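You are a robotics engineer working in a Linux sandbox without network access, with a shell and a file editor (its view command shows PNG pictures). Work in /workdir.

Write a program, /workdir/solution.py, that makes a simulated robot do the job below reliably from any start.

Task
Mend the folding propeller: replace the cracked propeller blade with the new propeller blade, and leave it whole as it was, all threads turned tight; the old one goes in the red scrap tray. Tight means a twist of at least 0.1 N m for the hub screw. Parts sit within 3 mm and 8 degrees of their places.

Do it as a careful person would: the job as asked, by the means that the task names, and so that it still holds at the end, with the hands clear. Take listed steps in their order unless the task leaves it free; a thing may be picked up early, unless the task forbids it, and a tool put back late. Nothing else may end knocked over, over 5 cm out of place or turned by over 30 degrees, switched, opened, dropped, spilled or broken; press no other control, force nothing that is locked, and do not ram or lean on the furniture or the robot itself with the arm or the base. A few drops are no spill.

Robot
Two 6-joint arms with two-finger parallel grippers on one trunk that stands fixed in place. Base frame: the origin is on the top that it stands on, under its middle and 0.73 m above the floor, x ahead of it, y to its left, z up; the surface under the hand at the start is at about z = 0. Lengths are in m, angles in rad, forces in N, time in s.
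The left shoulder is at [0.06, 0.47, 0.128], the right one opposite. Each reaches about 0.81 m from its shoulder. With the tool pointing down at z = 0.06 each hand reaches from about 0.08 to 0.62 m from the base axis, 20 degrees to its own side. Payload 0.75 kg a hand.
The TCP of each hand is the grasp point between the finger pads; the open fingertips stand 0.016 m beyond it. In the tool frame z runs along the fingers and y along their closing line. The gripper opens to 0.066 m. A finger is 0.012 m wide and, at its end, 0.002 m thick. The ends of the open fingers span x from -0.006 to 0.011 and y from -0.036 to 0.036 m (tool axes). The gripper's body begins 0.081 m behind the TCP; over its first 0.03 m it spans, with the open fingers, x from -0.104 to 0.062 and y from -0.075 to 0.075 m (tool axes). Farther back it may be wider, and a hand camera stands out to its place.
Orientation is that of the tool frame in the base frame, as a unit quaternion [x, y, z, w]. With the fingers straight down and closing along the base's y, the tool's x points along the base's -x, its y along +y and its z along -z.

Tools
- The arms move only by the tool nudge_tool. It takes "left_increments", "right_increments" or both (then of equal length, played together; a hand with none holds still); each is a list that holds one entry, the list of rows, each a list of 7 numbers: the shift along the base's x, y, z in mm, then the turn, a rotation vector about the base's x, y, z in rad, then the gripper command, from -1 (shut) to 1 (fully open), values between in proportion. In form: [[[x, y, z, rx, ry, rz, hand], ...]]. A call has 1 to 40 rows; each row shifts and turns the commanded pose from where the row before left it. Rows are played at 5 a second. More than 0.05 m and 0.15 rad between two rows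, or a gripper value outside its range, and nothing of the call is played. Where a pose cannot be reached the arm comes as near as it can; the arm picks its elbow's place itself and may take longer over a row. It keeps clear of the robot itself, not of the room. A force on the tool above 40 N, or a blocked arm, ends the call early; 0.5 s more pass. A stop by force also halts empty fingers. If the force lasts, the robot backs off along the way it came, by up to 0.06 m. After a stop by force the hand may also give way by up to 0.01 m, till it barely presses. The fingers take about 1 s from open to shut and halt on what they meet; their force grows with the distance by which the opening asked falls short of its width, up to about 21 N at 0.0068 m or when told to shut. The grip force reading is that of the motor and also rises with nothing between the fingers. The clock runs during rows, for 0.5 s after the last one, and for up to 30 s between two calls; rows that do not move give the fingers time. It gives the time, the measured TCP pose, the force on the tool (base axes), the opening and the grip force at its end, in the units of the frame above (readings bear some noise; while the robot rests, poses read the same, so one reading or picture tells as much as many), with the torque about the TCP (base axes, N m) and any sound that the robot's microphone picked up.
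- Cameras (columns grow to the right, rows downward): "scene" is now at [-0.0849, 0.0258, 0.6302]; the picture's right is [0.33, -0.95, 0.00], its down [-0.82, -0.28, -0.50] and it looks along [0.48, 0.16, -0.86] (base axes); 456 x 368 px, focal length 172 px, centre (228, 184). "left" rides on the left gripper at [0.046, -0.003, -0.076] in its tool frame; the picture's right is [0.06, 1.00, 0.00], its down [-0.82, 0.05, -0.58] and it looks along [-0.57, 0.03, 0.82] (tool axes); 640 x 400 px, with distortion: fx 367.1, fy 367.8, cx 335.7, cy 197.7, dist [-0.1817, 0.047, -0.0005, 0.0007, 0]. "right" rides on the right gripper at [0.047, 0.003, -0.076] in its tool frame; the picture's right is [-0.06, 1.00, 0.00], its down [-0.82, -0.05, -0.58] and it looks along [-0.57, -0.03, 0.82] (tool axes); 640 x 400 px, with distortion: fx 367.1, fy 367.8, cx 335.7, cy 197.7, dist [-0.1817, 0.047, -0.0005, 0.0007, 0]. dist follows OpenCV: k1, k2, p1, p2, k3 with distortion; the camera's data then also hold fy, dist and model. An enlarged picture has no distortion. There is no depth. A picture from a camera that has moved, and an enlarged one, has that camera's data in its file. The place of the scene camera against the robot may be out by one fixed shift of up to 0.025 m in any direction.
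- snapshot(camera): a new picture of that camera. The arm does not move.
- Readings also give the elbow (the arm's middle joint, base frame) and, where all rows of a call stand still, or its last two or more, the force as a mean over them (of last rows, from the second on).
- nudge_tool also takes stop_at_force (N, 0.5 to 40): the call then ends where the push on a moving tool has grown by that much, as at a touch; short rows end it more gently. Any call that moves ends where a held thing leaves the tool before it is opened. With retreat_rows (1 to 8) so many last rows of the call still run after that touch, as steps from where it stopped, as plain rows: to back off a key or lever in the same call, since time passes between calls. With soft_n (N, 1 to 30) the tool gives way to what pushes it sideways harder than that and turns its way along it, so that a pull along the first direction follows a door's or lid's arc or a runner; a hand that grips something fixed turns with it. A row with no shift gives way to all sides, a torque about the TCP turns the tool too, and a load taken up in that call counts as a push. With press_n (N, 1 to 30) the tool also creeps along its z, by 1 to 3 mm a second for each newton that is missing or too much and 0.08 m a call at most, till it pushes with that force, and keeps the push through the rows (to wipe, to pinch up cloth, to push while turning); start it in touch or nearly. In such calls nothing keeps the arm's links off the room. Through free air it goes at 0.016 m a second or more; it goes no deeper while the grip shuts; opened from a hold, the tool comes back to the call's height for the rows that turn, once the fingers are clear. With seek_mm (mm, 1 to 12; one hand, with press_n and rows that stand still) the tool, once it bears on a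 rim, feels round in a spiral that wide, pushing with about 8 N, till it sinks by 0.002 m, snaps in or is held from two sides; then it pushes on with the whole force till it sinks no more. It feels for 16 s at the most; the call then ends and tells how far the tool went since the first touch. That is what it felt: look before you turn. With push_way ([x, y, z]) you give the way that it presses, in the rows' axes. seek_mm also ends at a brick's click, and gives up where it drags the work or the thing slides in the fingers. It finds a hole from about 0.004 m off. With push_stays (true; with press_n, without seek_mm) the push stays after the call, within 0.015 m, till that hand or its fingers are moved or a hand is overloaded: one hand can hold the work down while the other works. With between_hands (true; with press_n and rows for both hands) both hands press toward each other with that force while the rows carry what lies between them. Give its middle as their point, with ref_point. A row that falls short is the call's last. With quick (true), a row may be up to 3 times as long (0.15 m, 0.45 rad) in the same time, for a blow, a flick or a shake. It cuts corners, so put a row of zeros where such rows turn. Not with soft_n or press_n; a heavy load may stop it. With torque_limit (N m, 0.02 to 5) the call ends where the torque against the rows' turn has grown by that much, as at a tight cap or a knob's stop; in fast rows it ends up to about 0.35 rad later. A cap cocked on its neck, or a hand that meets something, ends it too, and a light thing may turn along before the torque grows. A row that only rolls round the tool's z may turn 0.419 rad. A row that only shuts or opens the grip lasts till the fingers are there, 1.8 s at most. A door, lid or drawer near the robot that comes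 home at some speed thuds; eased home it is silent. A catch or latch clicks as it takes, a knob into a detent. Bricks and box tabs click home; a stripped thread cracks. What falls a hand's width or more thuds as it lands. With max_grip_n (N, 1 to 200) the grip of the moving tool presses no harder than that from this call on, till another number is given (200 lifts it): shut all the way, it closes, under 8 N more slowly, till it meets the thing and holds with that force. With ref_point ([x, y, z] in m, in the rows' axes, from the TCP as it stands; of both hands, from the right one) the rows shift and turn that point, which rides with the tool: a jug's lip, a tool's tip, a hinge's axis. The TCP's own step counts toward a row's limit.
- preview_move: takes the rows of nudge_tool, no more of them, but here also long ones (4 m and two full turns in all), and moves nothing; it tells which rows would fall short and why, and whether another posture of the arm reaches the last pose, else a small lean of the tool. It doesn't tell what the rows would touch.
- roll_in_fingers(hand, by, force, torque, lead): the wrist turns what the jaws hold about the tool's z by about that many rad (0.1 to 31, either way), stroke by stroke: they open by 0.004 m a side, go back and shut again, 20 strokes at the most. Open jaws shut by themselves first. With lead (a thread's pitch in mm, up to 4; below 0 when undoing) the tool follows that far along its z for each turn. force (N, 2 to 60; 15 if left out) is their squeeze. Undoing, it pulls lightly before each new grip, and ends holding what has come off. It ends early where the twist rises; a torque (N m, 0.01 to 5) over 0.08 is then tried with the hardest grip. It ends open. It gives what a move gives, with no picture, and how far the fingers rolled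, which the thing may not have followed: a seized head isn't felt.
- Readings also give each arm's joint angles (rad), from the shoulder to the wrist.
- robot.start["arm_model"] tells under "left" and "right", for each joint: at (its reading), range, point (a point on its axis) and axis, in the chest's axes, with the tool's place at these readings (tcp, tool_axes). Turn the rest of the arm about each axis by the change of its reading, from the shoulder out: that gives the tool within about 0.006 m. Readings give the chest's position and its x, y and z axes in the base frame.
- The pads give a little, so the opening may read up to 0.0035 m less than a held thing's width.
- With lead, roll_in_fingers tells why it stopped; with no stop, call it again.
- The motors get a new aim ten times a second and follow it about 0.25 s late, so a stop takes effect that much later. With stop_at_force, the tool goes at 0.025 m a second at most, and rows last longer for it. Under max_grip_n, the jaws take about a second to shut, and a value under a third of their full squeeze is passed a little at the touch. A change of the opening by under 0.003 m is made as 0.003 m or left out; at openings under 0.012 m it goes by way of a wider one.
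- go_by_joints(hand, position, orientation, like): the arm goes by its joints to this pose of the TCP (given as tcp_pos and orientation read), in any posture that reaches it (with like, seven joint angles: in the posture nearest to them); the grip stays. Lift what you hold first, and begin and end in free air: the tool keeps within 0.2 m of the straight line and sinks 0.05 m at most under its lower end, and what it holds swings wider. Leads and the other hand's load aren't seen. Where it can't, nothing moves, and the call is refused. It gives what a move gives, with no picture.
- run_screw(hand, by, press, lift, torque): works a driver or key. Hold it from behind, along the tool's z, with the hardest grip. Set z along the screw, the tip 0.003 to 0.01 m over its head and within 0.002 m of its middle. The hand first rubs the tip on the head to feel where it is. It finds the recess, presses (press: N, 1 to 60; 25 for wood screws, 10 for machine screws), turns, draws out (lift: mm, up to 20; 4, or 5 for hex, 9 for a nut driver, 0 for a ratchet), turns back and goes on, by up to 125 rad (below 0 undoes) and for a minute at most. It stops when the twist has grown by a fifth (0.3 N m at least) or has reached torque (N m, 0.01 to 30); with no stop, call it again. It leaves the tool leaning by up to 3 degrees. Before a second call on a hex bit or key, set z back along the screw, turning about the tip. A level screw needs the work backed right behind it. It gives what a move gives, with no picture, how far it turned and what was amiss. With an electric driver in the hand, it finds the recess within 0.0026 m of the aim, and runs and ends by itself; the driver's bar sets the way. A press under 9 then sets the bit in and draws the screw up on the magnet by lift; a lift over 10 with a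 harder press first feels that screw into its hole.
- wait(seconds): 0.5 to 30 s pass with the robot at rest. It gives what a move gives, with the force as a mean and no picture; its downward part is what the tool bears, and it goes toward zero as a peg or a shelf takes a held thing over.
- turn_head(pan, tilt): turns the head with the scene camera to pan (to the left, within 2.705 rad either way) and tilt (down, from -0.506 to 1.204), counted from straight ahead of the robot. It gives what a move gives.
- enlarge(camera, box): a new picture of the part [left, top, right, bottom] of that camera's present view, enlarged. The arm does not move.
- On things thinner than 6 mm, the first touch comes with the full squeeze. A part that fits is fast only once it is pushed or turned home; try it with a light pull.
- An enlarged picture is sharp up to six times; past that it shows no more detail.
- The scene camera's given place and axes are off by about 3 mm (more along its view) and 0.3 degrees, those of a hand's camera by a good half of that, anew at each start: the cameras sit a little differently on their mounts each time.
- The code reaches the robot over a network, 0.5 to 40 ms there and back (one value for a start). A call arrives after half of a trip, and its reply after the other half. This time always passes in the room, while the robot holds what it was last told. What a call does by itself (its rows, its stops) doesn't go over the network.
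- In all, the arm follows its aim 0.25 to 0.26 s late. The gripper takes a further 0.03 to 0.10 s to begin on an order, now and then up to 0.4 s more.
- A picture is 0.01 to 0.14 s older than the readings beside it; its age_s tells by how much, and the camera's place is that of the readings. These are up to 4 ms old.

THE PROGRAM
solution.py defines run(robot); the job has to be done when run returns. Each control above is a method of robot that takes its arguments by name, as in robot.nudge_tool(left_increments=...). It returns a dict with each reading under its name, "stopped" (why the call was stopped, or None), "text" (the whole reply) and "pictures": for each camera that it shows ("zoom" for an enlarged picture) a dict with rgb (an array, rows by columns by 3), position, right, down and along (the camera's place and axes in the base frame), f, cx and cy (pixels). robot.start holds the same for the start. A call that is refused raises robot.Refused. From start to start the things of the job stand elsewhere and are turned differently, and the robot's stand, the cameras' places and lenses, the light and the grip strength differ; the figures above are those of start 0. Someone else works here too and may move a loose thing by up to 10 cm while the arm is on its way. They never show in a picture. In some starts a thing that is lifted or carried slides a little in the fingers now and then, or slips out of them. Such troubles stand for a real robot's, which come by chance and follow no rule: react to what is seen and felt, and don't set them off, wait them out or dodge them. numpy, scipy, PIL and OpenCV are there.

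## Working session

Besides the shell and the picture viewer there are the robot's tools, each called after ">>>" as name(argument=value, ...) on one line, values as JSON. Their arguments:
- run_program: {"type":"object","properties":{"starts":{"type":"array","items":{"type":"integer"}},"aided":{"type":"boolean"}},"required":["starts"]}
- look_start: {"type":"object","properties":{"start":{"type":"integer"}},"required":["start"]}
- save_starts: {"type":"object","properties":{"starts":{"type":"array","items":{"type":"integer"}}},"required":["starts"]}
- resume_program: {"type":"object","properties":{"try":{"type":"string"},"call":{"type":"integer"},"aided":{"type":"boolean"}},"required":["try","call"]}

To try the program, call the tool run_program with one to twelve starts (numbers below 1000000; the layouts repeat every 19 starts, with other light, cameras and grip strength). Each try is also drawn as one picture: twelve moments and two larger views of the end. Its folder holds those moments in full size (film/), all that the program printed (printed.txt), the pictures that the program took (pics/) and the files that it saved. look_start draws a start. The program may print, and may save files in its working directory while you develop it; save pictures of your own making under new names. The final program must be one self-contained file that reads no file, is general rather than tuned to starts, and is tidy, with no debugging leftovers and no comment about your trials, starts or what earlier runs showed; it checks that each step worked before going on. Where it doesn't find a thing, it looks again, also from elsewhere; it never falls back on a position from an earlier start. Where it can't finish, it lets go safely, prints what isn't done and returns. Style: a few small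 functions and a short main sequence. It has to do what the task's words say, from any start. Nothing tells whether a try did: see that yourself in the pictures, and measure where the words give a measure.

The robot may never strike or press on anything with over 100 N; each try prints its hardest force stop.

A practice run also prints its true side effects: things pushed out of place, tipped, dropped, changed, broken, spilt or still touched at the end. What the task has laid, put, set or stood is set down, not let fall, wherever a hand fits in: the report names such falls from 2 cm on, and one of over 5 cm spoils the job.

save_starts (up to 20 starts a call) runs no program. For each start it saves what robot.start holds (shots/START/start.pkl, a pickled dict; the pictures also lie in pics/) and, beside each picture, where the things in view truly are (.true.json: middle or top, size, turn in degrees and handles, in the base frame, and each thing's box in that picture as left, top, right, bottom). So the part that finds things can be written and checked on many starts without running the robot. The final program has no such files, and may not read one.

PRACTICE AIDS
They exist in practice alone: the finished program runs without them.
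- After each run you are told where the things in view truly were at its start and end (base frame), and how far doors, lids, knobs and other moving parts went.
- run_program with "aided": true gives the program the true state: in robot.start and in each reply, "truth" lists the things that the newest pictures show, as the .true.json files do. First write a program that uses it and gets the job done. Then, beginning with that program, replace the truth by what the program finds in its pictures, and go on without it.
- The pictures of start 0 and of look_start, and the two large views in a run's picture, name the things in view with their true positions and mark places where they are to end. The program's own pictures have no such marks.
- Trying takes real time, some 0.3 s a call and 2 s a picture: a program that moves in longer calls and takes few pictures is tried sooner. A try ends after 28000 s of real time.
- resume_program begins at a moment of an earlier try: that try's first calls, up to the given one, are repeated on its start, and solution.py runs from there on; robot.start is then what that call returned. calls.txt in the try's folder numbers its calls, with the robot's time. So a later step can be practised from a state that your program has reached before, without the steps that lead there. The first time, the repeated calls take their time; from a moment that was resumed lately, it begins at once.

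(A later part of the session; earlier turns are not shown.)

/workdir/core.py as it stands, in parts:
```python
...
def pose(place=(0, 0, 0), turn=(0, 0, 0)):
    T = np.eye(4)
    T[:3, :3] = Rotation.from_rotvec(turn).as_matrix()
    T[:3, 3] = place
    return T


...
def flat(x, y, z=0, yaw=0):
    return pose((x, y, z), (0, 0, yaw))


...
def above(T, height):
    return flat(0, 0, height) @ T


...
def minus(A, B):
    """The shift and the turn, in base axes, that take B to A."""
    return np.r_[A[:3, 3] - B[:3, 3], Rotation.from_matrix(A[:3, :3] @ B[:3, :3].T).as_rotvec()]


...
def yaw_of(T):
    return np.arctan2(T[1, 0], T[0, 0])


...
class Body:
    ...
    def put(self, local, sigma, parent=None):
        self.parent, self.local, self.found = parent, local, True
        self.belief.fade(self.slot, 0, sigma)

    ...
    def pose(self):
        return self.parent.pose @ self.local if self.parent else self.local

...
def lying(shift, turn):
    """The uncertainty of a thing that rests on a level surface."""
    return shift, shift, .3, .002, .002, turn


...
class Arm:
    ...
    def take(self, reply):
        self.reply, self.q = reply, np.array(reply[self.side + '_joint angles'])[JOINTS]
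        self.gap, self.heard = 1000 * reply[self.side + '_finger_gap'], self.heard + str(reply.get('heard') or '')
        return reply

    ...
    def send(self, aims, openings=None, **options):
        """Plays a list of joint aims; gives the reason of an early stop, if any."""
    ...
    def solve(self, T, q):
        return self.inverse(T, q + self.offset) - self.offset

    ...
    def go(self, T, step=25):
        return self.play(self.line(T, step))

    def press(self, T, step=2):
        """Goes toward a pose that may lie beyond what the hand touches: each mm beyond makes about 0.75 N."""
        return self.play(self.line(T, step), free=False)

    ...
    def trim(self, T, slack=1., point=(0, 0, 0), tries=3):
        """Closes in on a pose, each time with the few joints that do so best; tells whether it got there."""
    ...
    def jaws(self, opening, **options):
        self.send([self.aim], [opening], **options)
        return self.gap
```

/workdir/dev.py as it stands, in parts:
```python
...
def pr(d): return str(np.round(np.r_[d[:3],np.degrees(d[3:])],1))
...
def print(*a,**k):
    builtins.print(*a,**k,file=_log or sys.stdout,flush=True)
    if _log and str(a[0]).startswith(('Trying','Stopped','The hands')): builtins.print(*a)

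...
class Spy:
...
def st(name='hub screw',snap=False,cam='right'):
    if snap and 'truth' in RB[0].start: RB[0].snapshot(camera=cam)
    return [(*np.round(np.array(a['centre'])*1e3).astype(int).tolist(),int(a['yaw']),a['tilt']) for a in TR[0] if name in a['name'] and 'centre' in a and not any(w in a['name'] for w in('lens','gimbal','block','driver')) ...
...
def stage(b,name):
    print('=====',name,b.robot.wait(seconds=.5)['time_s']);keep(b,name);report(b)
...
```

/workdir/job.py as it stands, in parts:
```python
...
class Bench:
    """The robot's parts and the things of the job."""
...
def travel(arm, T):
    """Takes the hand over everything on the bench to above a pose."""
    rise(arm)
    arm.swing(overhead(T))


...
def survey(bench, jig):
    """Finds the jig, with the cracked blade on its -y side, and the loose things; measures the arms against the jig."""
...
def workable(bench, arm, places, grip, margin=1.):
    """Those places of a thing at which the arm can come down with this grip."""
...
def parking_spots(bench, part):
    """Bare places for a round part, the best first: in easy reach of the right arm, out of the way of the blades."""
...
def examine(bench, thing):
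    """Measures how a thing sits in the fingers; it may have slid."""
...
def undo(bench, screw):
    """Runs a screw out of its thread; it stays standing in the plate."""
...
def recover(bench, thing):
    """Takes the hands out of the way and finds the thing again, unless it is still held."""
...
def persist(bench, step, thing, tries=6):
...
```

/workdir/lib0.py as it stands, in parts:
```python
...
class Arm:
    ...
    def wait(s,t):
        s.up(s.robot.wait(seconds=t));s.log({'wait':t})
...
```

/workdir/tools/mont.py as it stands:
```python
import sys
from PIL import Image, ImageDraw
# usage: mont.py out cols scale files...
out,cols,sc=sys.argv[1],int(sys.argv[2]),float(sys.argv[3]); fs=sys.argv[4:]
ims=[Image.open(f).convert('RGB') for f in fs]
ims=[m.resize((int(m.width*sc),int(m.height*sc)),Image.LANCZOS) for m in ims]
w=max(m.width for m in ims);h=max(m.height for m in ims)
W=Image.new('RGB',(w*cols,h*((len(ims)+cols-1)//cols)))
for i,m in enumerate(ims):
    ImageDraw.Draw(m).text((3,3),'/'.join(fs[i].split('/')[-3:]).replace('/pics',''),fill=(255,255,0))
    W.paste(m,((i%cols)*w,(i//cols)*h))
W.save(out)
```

```bash
cd /workdir && sed -n '/===== fit_plate/,/===== fit_cap/p' runs/094_start55/log.txt | tr -s ' ' | grep -v '^ fit.*True' | cut -c1-135 > /tmp/a.txt; wc -l /tmp/a.txt; head -14 /tmp/a.txt; grep "^ s -18" /tmp/a.txt | awk 'NR%5==0' ; grep "^ s -18" /tmp/a.txt | tail -3;  grep "^ s 18" /tmp/a.txt | awk 'NR%7==0'; tail -9 /tmp/a.txt; grep -A1 '===== fit_cap' runs/094_start55/log.txt | grep -o "'hub screw.*spinner"
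```

```text
146 /tmp/a.txt
===== fit_plate 748.5
 TRUTH ('cracked', [(421, 124, 9, -89, 0)]) ('blade', [(305, -4, 67, 90, 0), (304, -195, 67, -91, 0), (421, 124, 9, -89, 0)]) ('hub pla
 agree hub plate [1. 1. 1. 1. 1. 1.]
 agree hub plate [1. 1. 1. 1. 1. 1.]
 agree hub plate [1. 1. 1. 1. 1. 1.]
at r t768 [-0. -0. -0.6 0.1 -0.1 0.2] F [2.7 0.6 0.3] gap 27.0 
shut r t768 [ 0.6 -0.2 -0.6 0.1 -0.2 0.1] F [7.3 0.4 0.7] gap 13.5 
up r t772 [-1.4 0.7 0. -0. 0.1 0.1] F [-5.2 0. -3. ] gap 13.5 
in hand hub plate [ 0.3 0.2 -0.1 -0.2 1.3 1.4] gap 13.5 [(304, -102, 128, -89, 0)]
in [ 0.1 0.6 19.7 0.1 0. -0.3] [-1.6, -2.0, -3.6] [(304, -100, 101, -88, 1)]
seated [ 0.2 0.9 -0.8 0.2 -0. -0.4] [-3.2, -2.9, -3.3] [(305, -100, 80, -89, 1)]
left [ 0.1 0.5 -0. -0. -0. -0.3] [-3.7, -6.1, -2.6] [(305, -100, 80, -89, 0)]
===== tighten_screws 800.5
 TRUTH ('cracked', [(421, 124, 9, -89, 0)]) ('blade', [(305, -4, 67, 90, 0), (304, -195, 67, -91, 0), (421, 124, 9, -89, 0)]) ('hub pla
 s -18 1 out 5.13 h 5.2 sh 0.92 P0 [-0. -0.2 0.6] [-0.4 0. 0.5] T z5 133 e2 y0.1 w0.18 L0.88 F0
 s -18 1 out 4.27 h 4.6 sh 1.03 P0 [-0.4 0.3 0.9] [-0.2 0.4 0.8] T z4 -176 e-2 y0.0 w0.21 L0.87 F0
 s -18 1 out 3.40 h 4.3 sh 1.02 P0 [-0.9 -0.4 -0.1] [-0.1 -0.1 0.7] T z3 -131 e1 y-0.3 w0.21 L0.88 F-1
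 s -18 1 out 2.54 h 3.7 sh 1.02 P0 [-0. 0.8 0.8] [0.5 0.4 1. ] T z2 -78 e-3 y-0.7 w0.19 L0.88 F-1
 s -18 1 out 1.69 h 3.1 sh 0.98 P0 [0. 0.4 1.2] [-1.1 1.4 1. ] T z1 -25 e-0 y-0.7 w0.23 L0.89 F0
 s -18 1 out 0.79 h 2.2 sh 1.05 P0 [-0.4 1.3 1.2] [-0.6 1. 0.8] T z0 11 e-1 y-0.8 w0.19 L0.88 F2
 s -18 1 out -0.11 h 0.4 sh 0.95 P2 [-2. 2.4 3.2] [-1.7 2.5 3.3] T z-1 46 e0 y-0.4 w0.21 L0.86 F4
 s -18 1 out -0.24 h 0.4 sh -0.00 P2 [-1.9 1.9 2.8] [0.7 1.8 3.5] T z-1 2 e-1 y-0.4 w0.20 L0.87 F8
 s -18 1 out -0.26 h 0.4 sh 0.15 P5 [1.3 1.1 5.9] [0.6 2.3 6.6] T z-1 -8 e-0 y-0.4 w0.23 L0.87 F6
 s -18 1 out -0.26 h 0.4 sh 0.01 P8 [1.2 1.8 8.8] [0.5 3.3 9.6] T z-1 -8 e-1 y-0.4 w0.24 L0.87 F15
 s 18 1 out 6.12 h 8.4 sh 0.08 P0 [-0.1 -0.6 0.4] [-0.3 -0.7 1.1] T z7 9 e-7 y-1.5 w0.03 L0.31 F0
 s 18 1 out 6.19 h 8.4 sh -0.05 P0 [1.1 0.2 0.1] [0.5 0.1 0.1] T z7 9 e17 y-0.1 w0.02 L0.31 F1
 s 18 1 out 5.47 h -1.7 sh 0.18 P0 [ 0.6 -0.3 -0.9] [ 0.5 -0.3 -0.5] T z7 10 e-28 y1.5 w0.02 L0.26 F-1
 s 18 1 out 3.99 h -2.0 sh 1.11 P0 [-0.1 -0.3 1.3] [-0.1 -0.3 1.2] T z7 10 e-19 y1.5 w0.01 L0.26 F-3
 s 18 1 out 3.12 h -1.8 sh 0.22 P0 [ 0.2 -0.2 0.1] [0.5 0.3 1.2] T z7 10 e-27 y1.5 w0.03 L0.26 F1
 s 18 1 out 2.31 h -2.0 sh -0.19 P5 [0.5 0.7 5.9] [0.6 2. 6.4] T z7 11 e-16 y1.1 w0.03 L0.27 F1
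 s 18 1 out 1.03 h -2.0 sh -0.00 P8 [2.2 1.3 9. ] [2. 1.5 9.1] T z7 11 e-26 y1.3 w0.04 L0.31 F4
 s 18 1 out 1.24 h 7.6 sh 1.19 P5 [0.6 0.1 5.4] [0.1 3.2 5.9] T z7 11 e14 y-0.2 w0.03 L0.28 F5
 s 18 1 out 1.08 h 8.1 sh 0.08 P8 [0.9 2.8 8.5] [4.4 3.2 8.7] T z7 11 e-25 y-0.2 w0.06 L0.30 F7
 s 18 1 out 1.03 h -2.0 sh 0.09 P5 [0.4 1.6 5.8] [2.1 2.4 6.1] T z7 11 e-26 y1.5 w0.06 L0.28 F4
 s 18 1 out 0.75 h -1.5 sh 0.06 P0 [-0.5 0.7 0.6] [-0.2 0.8 0.4] T z7 11 e-19 y1.5 w0.04 L0.26 F0
 s 18 1 out 0.20 h -2.0 sh 1.25 P5 [0.7 1. 5.9] [-0. 2.2 6.1] y1.5 w0.03 L0.25 F5
 s 18 1 out 0.20 h -2.0 sh 0.07 P8 [2.5 2. 8.7] [2.2 2.6 9.1] y1.5 w0.08 L0.29 F9
 s 18 1 out 0.34 h 7.3 sh 0.40 P2 [0.1 1.9 3. ] [-1.5 3. 2.9] y-0.1 w0.05 L0.27 F4
 s 18 1 out 0.58 h 8.1 sh -0.28 P2 [-1.5 2.9 2.9] [-0.2 2.4 3.3] y-1.1 w0.04 L0.26 F2
 s 18 1 out 0.37 h -1.8 sh 0.07 P5 [0.5 2. 5.7] [2. 1.1 6.3] y1.4 w0.03 L0.31 F2
 s 18 1 out 0.20 h -2.0 sh 0.25 P8 [2.5 1.1 9.3] [3. 2. 8.8] y1.4 w0.09 L0.28 F9
 s 18 1 out 0.39 h 7.9 sh 0.09 P8 [2.7 2.2 8.8] [3.7 2.5 9.1] y-0.5 w0.02 L0.29 F4
 s 18 1 out 0.35 h -1.8 sh -0.17 P8 [3.9 2.2 8.5] [2.4 1.7 9.1] y1.5 w0.05 L0.28 F7
 s 18 1 out 0.20 h -2.0 sh 0.07 P8 [2.5 2. 8.7] [2.2 2.6 9.1] y1.5 w0.08 L0.29 F9
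 s 18 1 out 0.20 h -2.0 sh -0.26 P8 [2.2 2.7 9.1] [1.9 2.4 9. ] y1.5 w0.08 L0.27 F7
===== fit_cap 1487.4
'hub screw', [(317, -94, 80, 3, 74), (305, -118, 72, 11, 0)]) ('spinner
```

```bash
cd /workdir && for st in fit_plate tighten_screws; do grep -A1 "===== $st" runs/094_start55/log.txt | grep -o "'hub screw.*spinner"; done; sed -n '/===== tighten/,/===== fit_cap/p' runs/094_start55/log.txt | tr -s ' ' | grep -E '^ fit' | cut -c1-135 | head -8; grep "^ s 18" /tmp/a.txt | head -3; ls runs/094_start55/v0[67]*; for s in 40 41 47 49 50 51 53 54 56; do echo $s $(grep -A1 "===== tighten" runs/094_start$s/log.txt | grep -o "'hub screw.*spinner") $(grep -A1 "===== fit_cap" runs/094_start$s/log.txt | grep -o "'hub screw.*spinner"); done
```

```text
'hub screw', []) ('spinner
'hub screw', [(308, -83, 79, 60, 42), (305, -118, 79, 87, 0)]) ('spinner
 fit73 propeller jig True 83 184 rel [ 1. 0.3 0.6 -0. 0.2 -0. ] at [302.6 -96.6 -0.1 -0. -0.1 0.1]
 fit74 hub plate True 166 289 rel [-1. -0.8 -0.4 0.1 -0.1 0.1] at [302.8 -96.3 71.8 -0.1 -0.1 89.6]
 fit75 hub plate True 133 249 rel [ 0.2 -0.6 -0. 0.1 0.1 0. ] at [302.8 -96.3 71.8 -0.1 -0.1 89.6]
 fit76 propeller jig True 115 189 rel [-1.5 -0. 0. 0. -0.2 -0.1] at [302.5 -96.8 -0.1 -0. -0.1 0.1]
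 fit77 hub plate True 148 291 rel [ 0.6 0.1 -0.8 0.1 0.1 0.1] at [302.7 -96.4 71.8 -0.1 -0. 89.6]
 fit78 hub plate True 133 264 rel [ 0.1 0.3 -0.3 -0. 0. 0. ] at [302.8 -96.3 71.8 -0.1 -0. 89.6]
 s 18 1 out 5.91 h 7.0 sh 0.61 P0 [ 0.4 -0. 1.2] [-0.3 0.8 1.3] T z7 32 e12 y-1.5 w0.03 L0.37 F-2
 s 18 1 out 5.95 h 7.8 sh -0.28 P0 [ 0.3 -0.4 -0.1] [-0.2 0.9 0.2] T z7 36 e22 y-0.3 w0.08 L0.42 F-1
 s 18 1 out 5.75 h 3.6 sh 0.90 P0 [-0.2 0.9 0.1] [ 0.7 0.2 -0.7] T z7 9 e2 y-1.4 w0.13 L0.43 F-2
runs/094_start55/v060_propeller_jig.png
runs/094_start55/v061_new_blade.png
runs/094_start55/v062_propeller_jig.png
runs/094_start55/v063_new_blade.png
runs/094_start55/v064_hub_plate.png
runs/094_start55/v065_hub_plate.png
runs/094_start55/v066_hub_plate.png
runs/094_start55/v067_hub_plate.png
runs/094_start55/v068_hub_plate.png
runs/094_start55/v069_propeller_jig.png
runs/094_start55/v070_hub_plate.png
runs/094_start55/v071_propeller_jig.png
runs/094_start55/v072_hub_plate.png
runs/094_start55/v073_propeller_jig.png
runs/094_start55/v074_hub_plate.png
runs/094_start55/v075_hub_plate.png
runs/094_start55/v076_propeller_jig.png
runs/094_start55/v077_hub_plate.png
runs/094_start55/v078_hub_plate.png
runs/094_start55/v079_spinner_cap.png
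40 'hub screw', [(355, -32, 79, 79, 0), (355, -68, 79, 87, 0)]) ('spinner 'hub screw', [(355, -32, 73, 77, 0), (355, -68, 72, -23, 0)]) ('spinner
41 'hub screw', [(255, -32, 79, 70, 0), (255, -68, 79, 75, 0)]) ('spinner 'hub screw', [(255, -32, 73, 82, 0), (255, -68, 72, 20, 0)]) ('spinner
47 'hub screw', [(255, -32, 79, 35, 0), (255, -68, 79, 76, 0)]) ('spinner 'hub screw', [(255, -32, 72, -105, 0), (255, -68, 72, -73, 0)]) ('spinner
49 'hub screw', [(355, -32, 79, -12, 0), (355, -68, 79, 68, 0)]) ('spinner 'hub screw', [(355, -32, 72, -66, 0), (355, -68, 72, 5, 0)]) ('spinner
50 'hub screw', [(305, -32, 79, -19, 0), (305, -68, 79, 65, 0)]) ('spinner 'hub screw', [(305, -32, 73, 68, 0), (305, -68, 72, -12, 0)]) ('spinner
51 'hub screw', [(355, -82, 79, 59, 0), (355, -118, 79, 51, 0)]) ('spinner 'hub screw', [(355, -82, 73, 71, 0), (355, -118, 72, -63, 0)]) ('spinner
53 'hub screw', [(305, -82, 79, 85, 0), (305, -118, 79, 92, 0)]) ('spinner 'hub screw', [(305, -82, 72, 3, 0), (305, -118, 72, -64, 0)]) ('spinner
54 'hub screw', [(355, -32, 79, 95, 0), (355, -68, 79, 86, 0)]) ('spinner 'hub screw', [(355, -32, 73, -30, 0), (355, -68, 73, 0, 0)]) ('spinner
56 'hub screw', [(305, -82, 79, 43, 0), (305, -118, 79, 72, 0)]) ('spinner 'hub screw', [(305, -82, 72, -17, 0), (305, -118, 72, 0, 0)]) ('spinner
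```

```bash
cd /workdir && python3 tools/mont.py /tmp/m.png 3 .75 runs/094_start55/v0{66,67,68,70,72,74}_hub_plate.png; sed -n '/===== remove_plate/,/===== scrap/p' runs/094_start55/log.txt | tr -s ' ' | grep -v '^ fit.*True' | cut -c1-135 | tail -n 14;  grep -A1 "===== scrap" runs/094_start55/log.txt | grep -o "'hub plate.*spinner"; sed -n '/===== fit_plate/,/===== tighten/p' runs/094_start55/log.txt | tr -s ' ' | grep '^ fit' | cut -c1-135
```

```text
 s 18 -1 out 5.58 h 5.7 sh 0.96 P0 [-0. 0.1 -0.5] [-0.4 0. -1. ] T z5 120 e-0 y-0.1 w0.23 L0.79 F2
 s 18 -1 out 5.73 h 5.5 sh 0.99 P0 [-0.4 0. -1.2] [-0.5 -0.3 -1. ] T z5 171 e1 y0.0 w0.18 L0.77 F-1
 s 18 -1 out 5.87 h 6.0 sh 0.95 P0 [ 0.6 0.7 -1.2] [-1.1 0.2 -0.8] T z5 -138 e0 y0.0 w0.24 L0.78 F2
 s 18 -1 out 6.01 h 6.0 sh 0.96 P0 [-0.2 0.4 1.9] [-0.8 -0.1 1.8] T z6 -88 e0 y-0.1 w0.23 L0.77 F-2
 s 18 -1 out 6.10 h 7.3 sh 0.63 P0 [ 0.4 0.9 -3.2] [-0.7 0.6 -2.7] T z6 -53 e-1 y-0.2 w0.21 L0.82 F3
 s 18 -1 out 6.24 h 5.8 sh 0.96 P0 [-1.1 -1.4 -2.4] [-1.3 -0.5 -0.7] T z6 -5 e1 y0.0 w0.19 L0.78 F-2
 s 18 -1 out 6.37 h 6.4 sh 0.92 P0 [-0.9 -0.5 -0.9] [-0.1 -0.8 -0.8] T z6 44 e0 y-0.1 w0.24 L0.77 F0
carry hub plate right [ 1.5 0. 22. 0. 0. 0. ] to [ 440. -460. 0. 0. 0. 90.2]
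at r t522 [ 0. -1.1 -1.1 -0.2 0.1 0. ] F [ 0.9 1.6 -1.3] gap 26.7 
shut r t522 [ 0.6 -1.1 -0.2 -0.1 -0. -0. ] F [0.4 1. 1.2] gap 13.5 
up r t525 [-0.5 -0.5 0.1 0.1 0. 0.1] F [5.2 8.2 1.6] gap 13.5 
in hand hub plate [-0.9 0.1 -0.7 -0. 0.9 0.3] gap 13.5 [(442, -466, 36, -92, 0)]
set r t538 [ 0.4 0.1 2.9 0. -0.2 -0.4] F [-7.6 0. 7. ] gap 13.5 
===== scrap 544.1
'hub plate', [(442, -465, 8, -92, 0)]) ('hub screw', [(445, -448, 7, 57, 43), (441, -483, 8, 83, 0)]) ('spinner
 fit64 hub plate True 74 94 rel [ 3.4 1.8 -2.5 -0.1 -2.3 2.7] at [ 438.3 -460.1 0.1 0. -0. 86.7]
 fit65 hub plate True 107 146 rel [-0.3 0.6 -0.8 -0. 0. -0.1] at [ 438.4 -460.1 0.2 0. 0. 86.8]
 fit66 hub plate True 212 308 rel [-0.7 -0.3 -1.2 -0. 0.1 -0.4] at [ 438.5 -461.1 0.2 0. 0. 87.2]
 fit67 hub plate True 181 248 rel [-0.2 -0.3 0.5 -1.4 -0.6 1.1] at [302. -98.6 119.2 1.1 -1.1 88.9]
 fit68 hub plate True 226 266 rel [-0. 0. -0. 0.1 -0. 0. ] at [302.2 -98.7 119.3 1. -1.1 88.9]
 fit69 propeller jig True 72 80 rel [-0.1 -0.4 -1.7 0.1 -0. 0. ] at [302.5 -96.8 -0.1 -0. -0.1 0.1]
 fit70 hub plate True 210 249 rel [-0. 0. -0. 0. -0. -0.] at [302.6 -98.7 104. -0.3 0. 89.9]
 fit71 propeller jig True 68 76 rel [-0.4 -0.5 -0.3 0.1 -0. 0. ] at [302.5 -96.8 -0.1 -0. -0.1 0.1]
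 fit72 hub plate True 190 310 rel [-0.3 0.9 0.6 -0.1 -0.2 0.2] at [302.6 -96.2 71.8 -0.1 -0.1 89.8]
```

View /tmp/m.png

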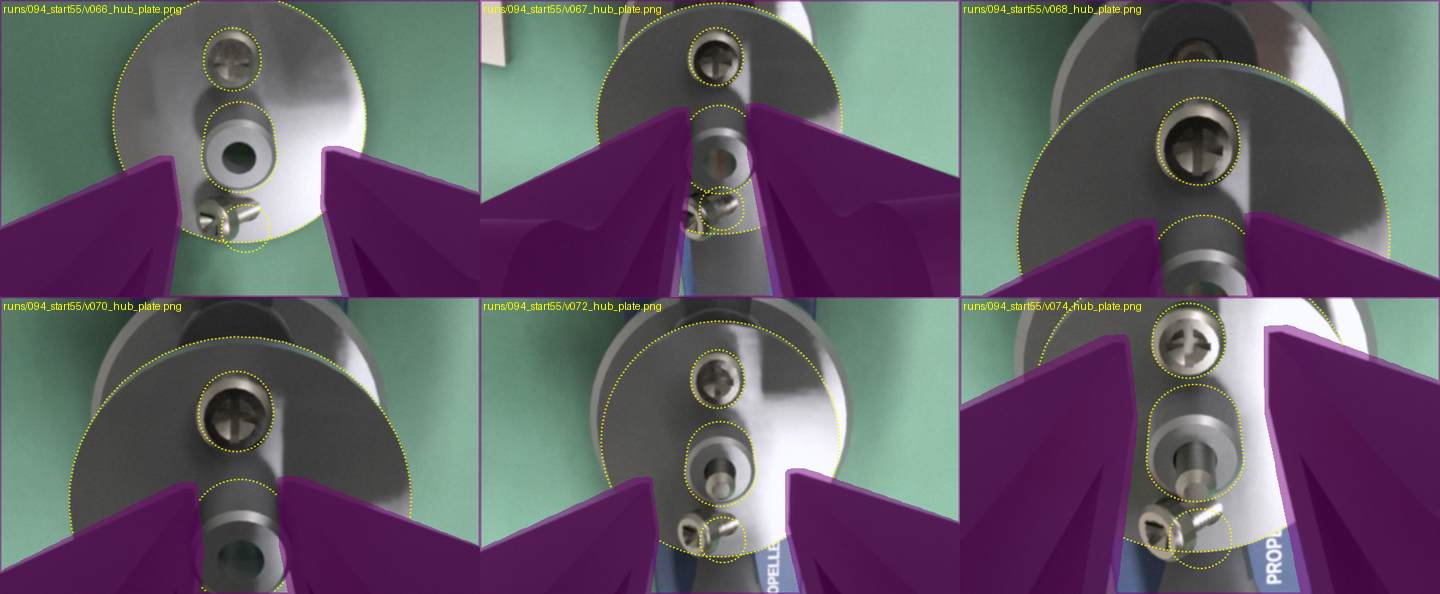

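```bash
cd /workdir && cat > e.py <<'E'
def scr(b):
    s=st('hub screw',True);p=st('hub plate');return p,s
def lower(b,thing,place,end,drift):
    arm, hand = thing.parent, lambda height: above(place, height) @ inv(thing.local)
    travel(arm, hand(0));arm.go(hand(30));examine(b, thing)
    arm.go(hand(14), 8);arm.trim(hand(11), 2.5, tries=2);p0=arm.pose
    arm.press(flat(*drift)@hand(end), 3)
    d=minus(arm.pose,hand(0))[:3];lat=(arm.pose-p0)[:2,3];F=arm.reply['right_wrist_force'][2];held=scr(b)
    if end>0: arm.jaws(17)
    arm.jaws(24)
    thing.put(flat(*thing.pose[:2, 3], place[2, 3], yaw_of(thing.pose)), lying(3, .04))
    arm.go(above(arm.pose, 25), 6);p,s=scr(b)
    print('SET',end,'drift',np.round(drift,1),'lat',lat.round(1),'z %.1f F%.0f'%(d[2],F),'held',[(q[2],q[4]) for q in held[0]+held[1]],'after',[(q[2],q[4]) for q in p+s])
    return max([q[4] for q in s]+[0])
def drop(b,t,rng,z):
    arm=b.right;take(b,arm,t,t.grip);T=above(arm.pose,z-arm.pose[2,3]);arm.go(T)
    a=rng.uniform(0,6.3);v=rng.uniform(0,22);qs=[arm.solve(flat(v*k*np.cos(a),v*k*np.sin(a))@T,arm.q)+arm.sag for k in (1,2,3)]
    arm.send(qs,[0,19,19]);arm.take(b.robot.wait(seconds=1.5));arm.jaws(40);p,s=scr(b)
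    print('DROP from',z,'v %.0f'%v,p,s);arm.jaws(0)
    return len(s)==2 and max(q[4] for q in s)<20
def main(robot):
    robot=Spy(robot);b=Bench(robot);survey(b,b.jig);t=b.plate;arm=b.right
    rng=np.random.default_rng(int(abs(robot.start['left_tcp_pos'][0])*1e4));now=lambda:robot.wait(seconds=.5)['time_s']
    persist(b,remove_cap,b.cap)
    for s in b.screws: undo(b,s)
    spots=list(workable(b,arm,parking_spots(b,t)[:60],t.grip,2));stage(b,'undone')
    for k in range(24):
        try:
            if k: 
                persist(b,lambda b,t:take(b,arm,t,t.grip),t)
            else: take(b,arm,t,t.grip,40)
            a=rng.uniform(0,6.3);r=rng.uniform(0,3)
            if lower(b,t,spots[rng.integers(len(spots))],[7,4,7,4,-1.5][k%5] if k<20 else -1.5,r*np.array([np.cos(a),np.sin(a)]))>20: print('TOPPLED');stage(b,'toppled');return
        except Failure as f: print('FAILED',f);return
    for z in (60,60,155,155,155):
        if not drop(b,t,rng,z): break
        recover(b,t);print('FOUND',pr(minus(t.pose,np.eye(4))))
E
./mk
```

```text
(no output)
```

>>> run_program(starts=[55,52,41,43,49,50], aided=true)

```text
start 55: the program ran to its end; ended at 1016 s after 839 calls; force stops 0; side effects: none; picture: runs/095_start55/film.png
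truly, at the start (base frame, m): propeller blade middle [0.305, -0.004, 0.067], turned 90.0 degrees; propeller blade middle [0.061, 0.107, 0.005], turned 178.0 degrees; hub plate middle [0.305, -0.1, 0.08], turned -90.0 degrees; spinner cap middle [0.305, -0.1, 0.094], turned -90.0 degrees; cracked propeller blade middle [0.305, -0.196, 0.067], turned -90.0 degrees; scrap top [0.42, 0.12, 0.004], turned -90.0 degrees; red scrap tray middle [0.42, 0.12, 0.011], turned -90.0 degrees; cross screwdriver middle [0.142, -0.204, 0.015], turned 66.0 degrees; screw block middle [0.408, -0.122, 0.004], turned -104.0 degrees; propeller leaflet middle [0.58, -0.067, 0.133], turned -90.0 degrees; lens cap middle [0.225, 0.355, 0.006], turned -90.0 degrees; camera lens middle [0.41, 0.355, 0.015], turned -90.0 degrees
truly, at the end (base frame, m): propeller blade middle [0.305, -0.004, 0.067], turned 90.0 degrees; propeller blade middle [0.061, 0.107, 0.005], turned 178.0 degrees; hub plate middle [0.425, -0.221, 0.008], turned -91.0 degrees; hub screw middle [0.423, -0.203, 0.007], turned 59.0 degrees; hub screw middle [0.426, -0.24, 0.008], turned 86.0 degrees; spinner cap middle [0.423, -0.356, 0.018], turned -90.0 degrees; cracked propeller blade middle [0.305, -0.196, 0.067], turned -90.0 degrees; scrap top [0.42, 0.12, 0.004], turned -90.0 degrees; screw block middle [0.408, -0.122, 0.004], turned -104.0 degrees; propeller leaflet middle [0.58, -0.067, 0.133], turned -90.0 degrees; lens cap middle [0.225, 0.355, 0.006], turned -90.0 degrees; camera lens middle [0.41, 0.355, 0.015], turned -90.0 degrees; large silver thumb nut middle [0.225, 0.43, 0.007], turned -90.0 degrees; gimbal yoke middle [0.57, -0.43, 0.033], turned -92.0 degrees; survey camera middle [0.41, 0.465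, 0.022], turned -90.0 degrees; pan motor middle [0.225, 0.505, 0.01], turned -90.0 degrees

start 52: the program ran to its end; ended at 586 s after 476 calls; force stops 0; side effects: none; picture: runs/095_start52/film.png
truly, at the start (base frame, m): propeller blade middle [0.355, -0.004, 0.067], turned 90.0 degrees; propeller blade middle [0.179, 0.052, 0.005], turned 30.0 degrees; hub plate middle [0.355, -0.1, 0.08], turned -90.0 degrees; spinner cap middle [0.355, -0.1, 0.094], turned -90.0 degrees; cracked propeller blade middle [0.355, -0.196, 0.067], turned -90.0 degrees; scrap top [0.47, 0.12, 0.004], turned -90.0 degrees; red scrap tray middle [0.47, 0.12, 0.011], turned -90.0 degrees; cross screwdriver middle [0.126, -0.173, 0.015], turned 122.0 degrees; lens cap middle [0.275, 0.355, 0.006], turned -90.0 degrees; screw block middle [0.507, -0.134, 0.004], turned -90.0 degrees; camera lens middle [0.46, 0.355, 0.015], turned -90.0 degrees; propeller leaflet middle [0.637, -0.055, 0.133], turned -90.0 degrees; large silver thumb nut middle [0.275, 0.43, 0.007], turned -90.0 degrees; gimbal yoke middle [0.62, -0.43, 0.033], turned -92.0 degrees; survey camera middle [0.46, 0.465, 0.022], turned -90.0 degrees
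truly, at the end (base frame, m): propeller blade middle [0.355, -0.004, 0.067], turned 90.0 degrees; propeller blade middle [0.179, 0.052, 0.005], turned 30.0 degrees; hub plate middle [0.263, -0.245, 0.008], turned -93.0 degrees; hub screw middle [0.262, -0.224, 0.006], turned 51.0 degrees; hub screw middle [0.26, -0.26, 0.007], turned 49.0 degrees; spinner cap middle [0.426, -0.383, 0.018], turned -90.0 degrees; cracked propeller blade middle [0.355, -0.196, 0.067], turned -90.0 degrees; scrap top [0.47, 0.12, 0.004], turned -90.0 degrees; cross screwdriver middle [0.126, -0.173, 0.015], turned 122.0 degrees; lens cap middle [0.275, 0.355, 0.006], turned -90.0 degrees; large silver thumb nut middle [0.275, 0.43, 0.007], turned -90.0 degrees; camera lens middle [0.46, 0.355, 0.015], turned -90.0 degrees; screw block middle [0.507, -0.134, 0.004], turned -90.0 degrees; pan motor middle [0.275, 0.505, 0.01], turned -90.0 degrees; survey camera middle [0.46, 0.465, 0.022], turned -90.0 degrees; red scrap tray middle [0.47, 0.12, 0.011], turned -90.0 degrees

start 41: the program ran to its end; ended at 1264 s after 1048 calls; force stops 0; side effects: none; picture: runs/095_start41/film.png
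truly, at the start (base frame, m): propeller blade middle [0.255, 0.046, 0.067], turned 90.0 degrees; propeller blade middle [0.19, 0.233, 0.005], turned -125.0 degrees; hub plate middle [0.255, -0.05, 0.08], turned -90.0 degrees; spinner cap middle [0.255, -0.05, 0.094], turned -90.0 degrees; cracked propeller blade middle [0.255, -0.146, 0.067], turned -90.0 degrees; scrap top [0.347, 0.028, 0.004], turned -89.0 degrees; propeller leaflet middle [0.519, 0.015, 0.133], turned -92.0 degrees; red scrap tray middle [0.347, 0.028, 0.011], turned -89.0 degrees; screw block middle [0.347, -0.211, 0.004], turned -62.0 degrees; cross screwdriver middle [0.115, -0.156, 0.015], turned 61.0 degrees; gimbal yoke middle [0.52, -0.38, 0.033], turned -92.0 degrees; camera lens middle [0.36, 0.405, 0.015], turned -90.0 degrees; lens cap middle [0.175, 0.405, 0.006], turned -90.0 degrees
truly, at the end (base frame, m): propeller blade middle [0.255, 0.046, 0.067], turned 90.0 degrees; propeller blade middle [0.19, 0.233, 0.005], turned -125.0 degrees; hub plate middle [0.415, -0.435, 0.008], turned -90.0 degrees; hub screw middle [0.418, -0.416, 0.007], turned 71.0 degrees; hub screw middle [0.414, -0.454, 0.008], turned 81.0 degrees; spinner cap middle [0.401, -0.294, 0.018], turned -90.0 degrees; cracked propeller blade middle [0.255, -0.146, 0.067], turned -90.0 degrees; scrap top [0.347, 0.028, 0.004], turned -89.0 degrees; gimbal yoke middle [0.52, -0.38, 0.033], turned -92.0 degrees; camera lens middle [0.36, 0.405, 0.015], turned -90.0 degrees; screw block middle [0.347, -0.211, 0.004], turned -62.0 degrees; lens cap middle [0.175, 0.405, 0.006], turned -90.0 degrees; survey camera middle [0.36, 0.515, 0.022], turned -90.0 degrees; large silver thumb nut middle [0.175, 0.48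, 0.007], turned -90.0 degrees; pan motor middle [0.175, 0.555, 0.01], turned -90.0 degrees; red scrap tray middle [0.347, 0.028, 0.011], turned -89.0 degrees

start 43: the program ran to its end; ended at 1037 s after 869 calls; force stops 0; side effects: none; picture: runs/095_start43/film.png
truly, at the start (base frame, m): propeller blade middle [0.305, 0.046, 0.067], turned 90.0 degrees; propeller blade middle [0.061, 0.144, 0.005], turned 33.0 degrees; hub plate middle [0.305, -0.05, 0.08], turned -90.0 degrees; spinner cap middle [0.305, -0.05, 0.094], turned -90.0 degrees; cracked propeller blade middle [0.305, -0.146, 0.067], turned -90.0 degrees; scrap top [0.42, 0.17, 0.004], turned -90.0 degrees; red scrap tray middle [0.42, 0.17, 0.011], turned -90.0 degrees; screw block middle [0.402, -0.201, 0.004], turned -113.0 degrees; cross screwdriver middle [0.134, -0.133, 0.015], turned 118.0 degrees; propeller leaflet middle [0.594, -0.029, 0.133], turned -90.0 degrees; camera lens middle [0.41, 0.405, 0.015], turned -90.0 degrees; lens cap middle [0.225, 0.405, 0.006], turned -90.0 degrees; gimbal yoke middle [0.57, -0.38, 0.033], turned -92.0 degrees; large silver thumb nut middle [0.225, 0.48, 0.007], turned -90.0 degrees; survey camera middle [0.41, 0.515, 0.022], turned -90.0 degrees
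truly, at the end (base frame, m): propeller blade middle [0.305, 0.046, 0.067], turned 90.0 degrees; propeller blade middle [0.061, 0.144, 0.005], turned 33.0 degrees; hub plate middle [0.411, -0.454, 0.008], turned -90.0 degrees; hub screw middle [0.41, -0.437, 0.008], turned 90.0 degrees; hub screw middle [0.415, -0.473, 0.007], turned 90.0 degrees; spinner cap middle [0.418, -0.345, 0.018], turned -90.0 degrees; cracked propeller blade middle [0.305, -0.146, 0.067], turned -90.0 degrees; scrap top [0.42, 0.17, 0.004], turned -90.0 degrees; gimbal yoke middle [0.57, -0.38, 0.033], turned -92.0 degrees; lens cap middle [0.225, 0.405, 0.006], turned -90.0 degrees; camera lens middle [0.41, 0.405, 0.015], turned -90.0 degrees; screw block middle [0.402, -0.201, 0.004], turned -113.0 degrees; large silver thumb nut middle [0.225, 0.48, 0.007], turned -90.0 degrees; red scrap tray middle [0.42, 0.17, 0.011], turned -90.0 degrees; survey camera middle [0.41, 0.515, 0.022], turned -90.0 degrees; pan motor middle [0.225, 0.555, 0.01], turned -90.0 degrees

start 49: the program ran to its end; ended at 619 s after 509 calls; force stops 0; side effects: none; picture: runs/095_start49/film.png
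truly, at the start (base frame, m): propeller blade middle [0.355, 0.046, 0.067], turned 90.0 degrees; propeller blade middle [0.185, 0.105, 0.005], turned 28.0 degrees; hub plate middle [0.355, -0.05, 0.08], turned -90.0 degrees; spinner cap middle [0.355, -0.05, 0.094], turned -90.0 degrees; cracked propeller blade middle [0.355, -0.146, 0.067], turned -90.0 degrees; scrap top [0.47, 0.17, 0.004], turned -90.0 degrees; cross screwdriver middle [0.24, -0.141, 0.015], turned 92.0 degrees; red scrap tray middle [0.47, 0.17, 0.011], turned -90.0 degrees; screw block middle [0.461, -0.139, 0.004], turned -57.0 degrees; propeller leaflet middle [0.64, 0.068, 0.133], turned -89.0 degrees; lens cap middle [0.275, 0.405, 0.006], turned -90.0 degrees; camera lens middle [0.46, 0.405, 0.015], turned -90.0 degrees; large silver thumb nut middle [0.275, 0.48, 0.007], turned -90.0 degrees; gimbal yoke middle [0.62, -0.38, 0.033], turned -92.0 degrees
truly, at the end (base frame, m): propeller blade middle [0.355, 0.046, 0.067], turned 90.0 degrees; propeller blade middle [0.185, 0.105, 0.005], turned 28.0 degrees; hub plate middle [0.144, -0.154, 0.008], turned -94.0 degrees; hub screw middle [0.145, -0.137, 0.008], turned 33.0 degrees; hub screw middle [0.141, -0.17, 0.007], turned 42.0 degrees; spinner cap middle [0.417, -0.348, 0.018], turned -90.0 degrees; cracked propeller blade middle [0.355, -0.146, 0.067], turned -90.0 degrees; scrap top [0.47, 0.17, 0.004], turned -90.0 degrees; cross screwdriver middle [0.24, -0.141, 0.015], turned 92.0 degrees; lens cap middle [0.275, 0.405, 0.006], turned -90.0 degrees; large silver thumb nut middle [0.275, 0.48, 0.007], turned -90.0 degrees; camera lens middle [0.46, 0.405, 0.015], turned -90.0 degrees; pan motor middle [0.275, 0.555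, 0.01], turned -90.0 degrees; survey camera middle [0.46, 0.515, 0.022], turned -90.0 degrees; screw block middle [0.461, -0.139, 0.004], turned -57.0 degrees; red scrap tray middle [0.47, 0.17, 0.011], turned -90.0 degrees

start 50: the program ran to its end; ended at 600 s after 486 calls; force stops 0; side effects: none; picture: runs/095_start50/film.png
truly, at the start (base frame, m): propeller blade middle [0.305, 0.046, 0.067], turned 90.0 degrees; propeller blade middle [0.156, 0.084, 0.005], turned -91.0 degrees; hub plate middle [0.305, -0.05, 0.08], turned -90.0 degrees; spinner cap middle [0.305, -0.05, 0.094], turned -90.0 degrees; cracked propeller blade middle [0.305, -0.146, 0.067], turned -90.0 degrees; scrap top [0.42, 0.17, 0.004], turned -90.0 degrees; red scrap tray middle [0.42, 0.17, 0.011], turned -90.0 degrees; screw block middle [0.429, -0.169, 0.004], turned -122.0 degrees; cross screwdriver middle [0.127, -0.152, 0.015], turned 92.0 degrees; propeller leaflet middle [0.59, -0.051, 0.133], turned -91.0 degrees; camera lens middle [0.41, 0.405, 0.015], turned -90.0 degrees; lens cap middle [0.225, 0.405, 0.006], turned -90.0 degrees; gimbal yoke middle [0.57, -0.38, 0.033], turned -92.0 degrees
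truly, at the end (base frame, m): propeller blade middle [0.305, 0.046, 0.067], turned 90.0 degrees; propeller blade middle [0.156, 0.084, 0.005], turned -91.0 degrees; hub plate middle [0.388, -0.452, 0.008], turned -92.0 degrees; hub screw middle [0.391, -0.431, 0.006], turned 134.0 degrees; hub screw middle [0.391, -0.47, 0.007], turned 67.0 degrees; spinner cap middle [0.425, -0.351, 0.018], turned -89.0 degrees; cracked propeller blade middle [0.305, -0.146, 0.067], turned -90.0 degrees; scrap top [0.42, 0.17, 0.004], turned -90.0 degrees; gimbal yoke middle [0.57, -0.38, 0.033], turned -92.0 degrees; lens cap middle [0.225, 0.405, 0.006], turned -90.0 degrees; camera lens middle [0.41, 0.405, 0.015], turned -90.0 degrees; large silver thumb nut middle [0.225, 0.48, 0.007], turned -90.0 degrees; screw block middle [0.429, -0.169, 0.004], turned -122.0 degrees; survey camera middle [0.41, 0.515, 0.022], turned -90.0 degrees; red scrap tray middle [0.42, 0.17, 0.011], turned -90.0 degrees; pan motor middle [0.225, 0.555, 0.01], turned -90.0 degrees
```

```bash
cd /workdir; for s in 55 52 41 43 49 50; do echo "-- $s"; W=140 ./lg 095 $s '^(SET|DROP|FOUND|TOPP|FAIL|Trying|orient)' | sed 's/drift \[[^]]*\]//' | awk 'NR<4 || /DROP|FOUND|TOPP|FAIL|Try|orient/ || !/after \[\(8, 0\), \(8, 0\), \(8, 0\)\]/ || /SET -1.5/'; W=140 ./lg 095 $s '^SET' | wc -l; done
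```

```text
-- 55
SET 7  lat [-0.9 0.7] z 5.5 F-3 held [(11, 1), (8, 0), (8, 0)] after [(8, 0), (8, 0), (8, 0)]
SET 4  lat [ 0.5 -0.5] z 4.1 F-2 held [(11, 1), (8, 0), (8, 0)] after [(8, 0), (8, 0), (8, 0)]
SET 7  lat [1. 2.4] z 6.9 F-3 held [(15, 0), (8, 0), (8, 0)] after [(8, 0), (8, 0), (8, 0)]
SET -1.5  lat [-0.6 -2.3] z 0.8 F5 held [(8, 0), (8, 0), (8, 0)] after [(8, 0), (8, 0), (8, 0)]
SET -1.5  lat [1.3 0.6] z 0.5 F5 held [(8, 0), (8, 0), (8, 0)] after [(8, 0), (8, 0), (8, 0)]
SET -1.5  lat [-0.2 -1.5] z 0.5 F2 held [(8, 0), (8, 0), (8, 0)] after [(8, 0), (8, 0), (8, 0)]
SET 7  lat [2.6 2.8] z 7.3 F-2 held [(16, 2), (15, 42), (8, 2)] after [(8, 0), (7, 44), (8, 0)]
TOPPLED
16
-- 52
SET 7  lat [-2. 0.5] z 5.7 F-4 held [(14, 1), (8, 0), (8, 0)] after [(8, 0), (8, 0), (8, 0)]
SET 4  lat [1.3 3.9] z 3.2 F-2 held [(12, 1), (8, 1), (8, 3)] after [(8, 0), (8, 0), (8, 0)]
SET 7  lat [4.7 2.5] z 7.3 F-1 held [(17, 1), (9, 1), (9, 1)] after [(8, 0), (8, 0), (8, 0)]
SET 4  lat [-2.4 2. ] z 5.0 F-2 held [(13, 1), (8, 27), (8, 20)] after [(8, 0), (6, 56), (7, 57)]
TOPPLED
4
-- 41
SET 7  lat [-0.2 -3.4] z 7.4 F-3 held [(15, 1), (8, 2), (8, 0)] after [(8, 0), (8, 0), (8, 0)]
SET 4  lat [-1.2 2.7] z 3.5 F-2 held [(12, 1), (8, 0), (8, 0)] after [(8, 0), (8, 0), (8, 0)]
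SET 7  lat [0.8 0.1] z 6.1 F-3 held [(15, 1), (8, 0), (8, 0)] after [(8, 0), (8, 0), (8, 0)]
SET -1.5  lat [-1.2 0.1] z -0.3 F-0 held [(8, 0), (8, 0), (8, 0)] after [(8, 0), (8, 0), (8, 0)]
SET -1.5  lat [-0.1 -1.7] z -0.4 F2 held [(8, 0), (8, 0), (8, 0)] after [(8, 0), (8, 0), (8, 0)]
SET -1.5  lat [0.1 0.1] z 0.0 F2 held [(8, 0), (8, 0), (8, 0)] after [(8, 0), (8, 0), (8, 0)]
SET -1.5  lat [1. 0.1] z -0.1 F-1 held [(8, 0), (8, 0), (8, 0)] after [(8, 0), (8, 0), (8, 0)]
SET -1.5  lat [ 1.8 -1.8] z -0.4 F1 held [(8, 0), (8, 0), (8, 0)] after [(8, 0), (8, 0), (8, 0)]
SET -1.5  lat [ 0. -0.4] z -0.7 F5 held [(8, 0), (8, 0), (8, 0)] after [(8, 0), (8, 0), (8, 0)]
SET -1.5  lat [ 0.7 -0.4] z -0.1 F-0 held [(8, 0), (7, 60), (8, 0)] after [(8, 0), (7, 60), (8, 0)]
TOPPLED
23
-- 43
SET 7  lat [-2. -1.] z 6.9 F-3 held [(16, 1), (8, 1), (9, 1)] after [(8, 0), (8, 0), (8, 0)]
SET 4  lat [-1.1 -0.1] z 4.2 F-1 held [(14, 1), (8, 0), (8, 0)] after [(8, 0), (8, 0), (8, 0)]
SET 7  lat [-0.8 0.4] z 6.4 F-2 held [(16, 1), (8, 1), (8, 1)] after [(8, 0), (8, 0), (8, 0)]
SET -1.5  lat [0.6 2.6] z -0.5 F-2 held [(8, 0), (8, 0), (8, 0)] after [(8, 0), (8, 0), (8, 0)]
SET -1.5  lat [ 1.6 -1. ] z -0.9 F1 held [(8, 0), (8, 0), (8, 0)] after [(8, 0), (8, 0), (8, 0)]
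SET -1.5  lat [-1.4 -1.1] z -0.7 F-1 held [(8, 1), (8, 0), (8, 0)] after [(8, 0), (8, 0), (8, 0)]
SET 4  lat [1.1 1.9] z 4.1 F-2 held [(13, 1), (8, 6), (8, 9)] after [(8, 0), (8, 0), (7, 58)]
TOPPLED
17
-- 49
SET 7  lat [-0.9 -0.2] z 5.6 F-5 held [(14, 1), (8, 0), (8, 3)] after [(8, 0), (8, 0), (8, 0)]
SET 4  lat [-2.1 -1.1] z 4.4 F0 held [(12, 1), (8, 0), (8, 0)] after [(8, 0), (8, 0), (8, 0)]
SET 7  lat [-0.6 -1.9] z 5.2 F-2 held [(14, 1), (8, 4), (8, 4)] after [(8, 0), (8, 0), (8, 0)]
SET 4  lat [-1.5 3.2] z 5.2 F-1 held [(13, 0), (8, 4), (8, 18)] after [(8, 0), (8, 0), (7, 35)]
TOPPLED
4
-- 50
SET 7  lat [ 0.1 -0. ] z 5.2 F-4 held [(13, 1), (8, 0), (8, 0)] after [(8, 0), (8, 0), (8, 0)]
SET 4  lat [ 4.6 -0.7] z 5.2 F-1 held [(12, 1), (8, 28), (8, 24)] after [(8, 0), (6, 55), (7, 60)]
TOPPLED
2
```

```bash
cd /workdir; python3 tools/mont.py /tmp/m.png 3 .75 runs/094_start41/v{098,099,100,101,102,103}_*.png runs/094_start55/v0{84,86}_*.png runs/094_start41/v091_*.png; sed -n '/===== fit_cap/,$p' runs/094_start41/log.txt | tr -s ' ' | grep -E '^ fit(9[6-9]|10[0-4]) ' | cut -c1-150
```

```text
 fit96 spinner cap True 163 177 rel [ 0.4 -0.1 0.2 0. -0.2 0.2] at [ 340. -297.2 0.1 -0. 0. 0. ]
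 fit97 spinner cap True 110 122 rel [-0.1 -0.2 0.7 -0.2 0. -0.1] at [260.1 -52.4 104.3 -0.1 -0.1 -0.5]
 fit98 spinner cap True 133 145 rel [-0. 0. -0.1 -0. -0.1 0.1] at [260. -52.4 103.4 -0.2 -0.1 -0.6]
 fit99 propeller jig False 6 117 rel [ 0. 0. 0. -0. 0. -0.] at [259. -51.5 -0. -0. -0.1 -0.5]
 fit100 spinner cap True 118 133 rel [-0. -0.1 -0. -0. 0. -0. ] at [258.8 -49.6 88.6 -0. -0.1 -0.7]
 fit101 propeller jig True 27 91 rel [ 0.4 1.9 1.4 -0.3 0. 0.1] at [259. -51.5 -0. -0. -0.1 -0.5]
 fit102 spinner cap True 65 110 rel [-0.2 0.1 -4.6 1.1 0. -0.2] at [258.2 -51.1 92.1 -0.3 0.7 -0.5]
 fit103 spinner cap True 50 142 rel [-0. 0. -0.2 -0.1 -0. 0. ] at [258.2 -51.2 92.2 -0.3 0.6 -0.5]
 fit104 propeller jig True 23 82 rel [-0.4 -0.1 0.3 0. -0.1 -0. ] at [259. -51.5 -0. -0. -0.1 -0.5]
```

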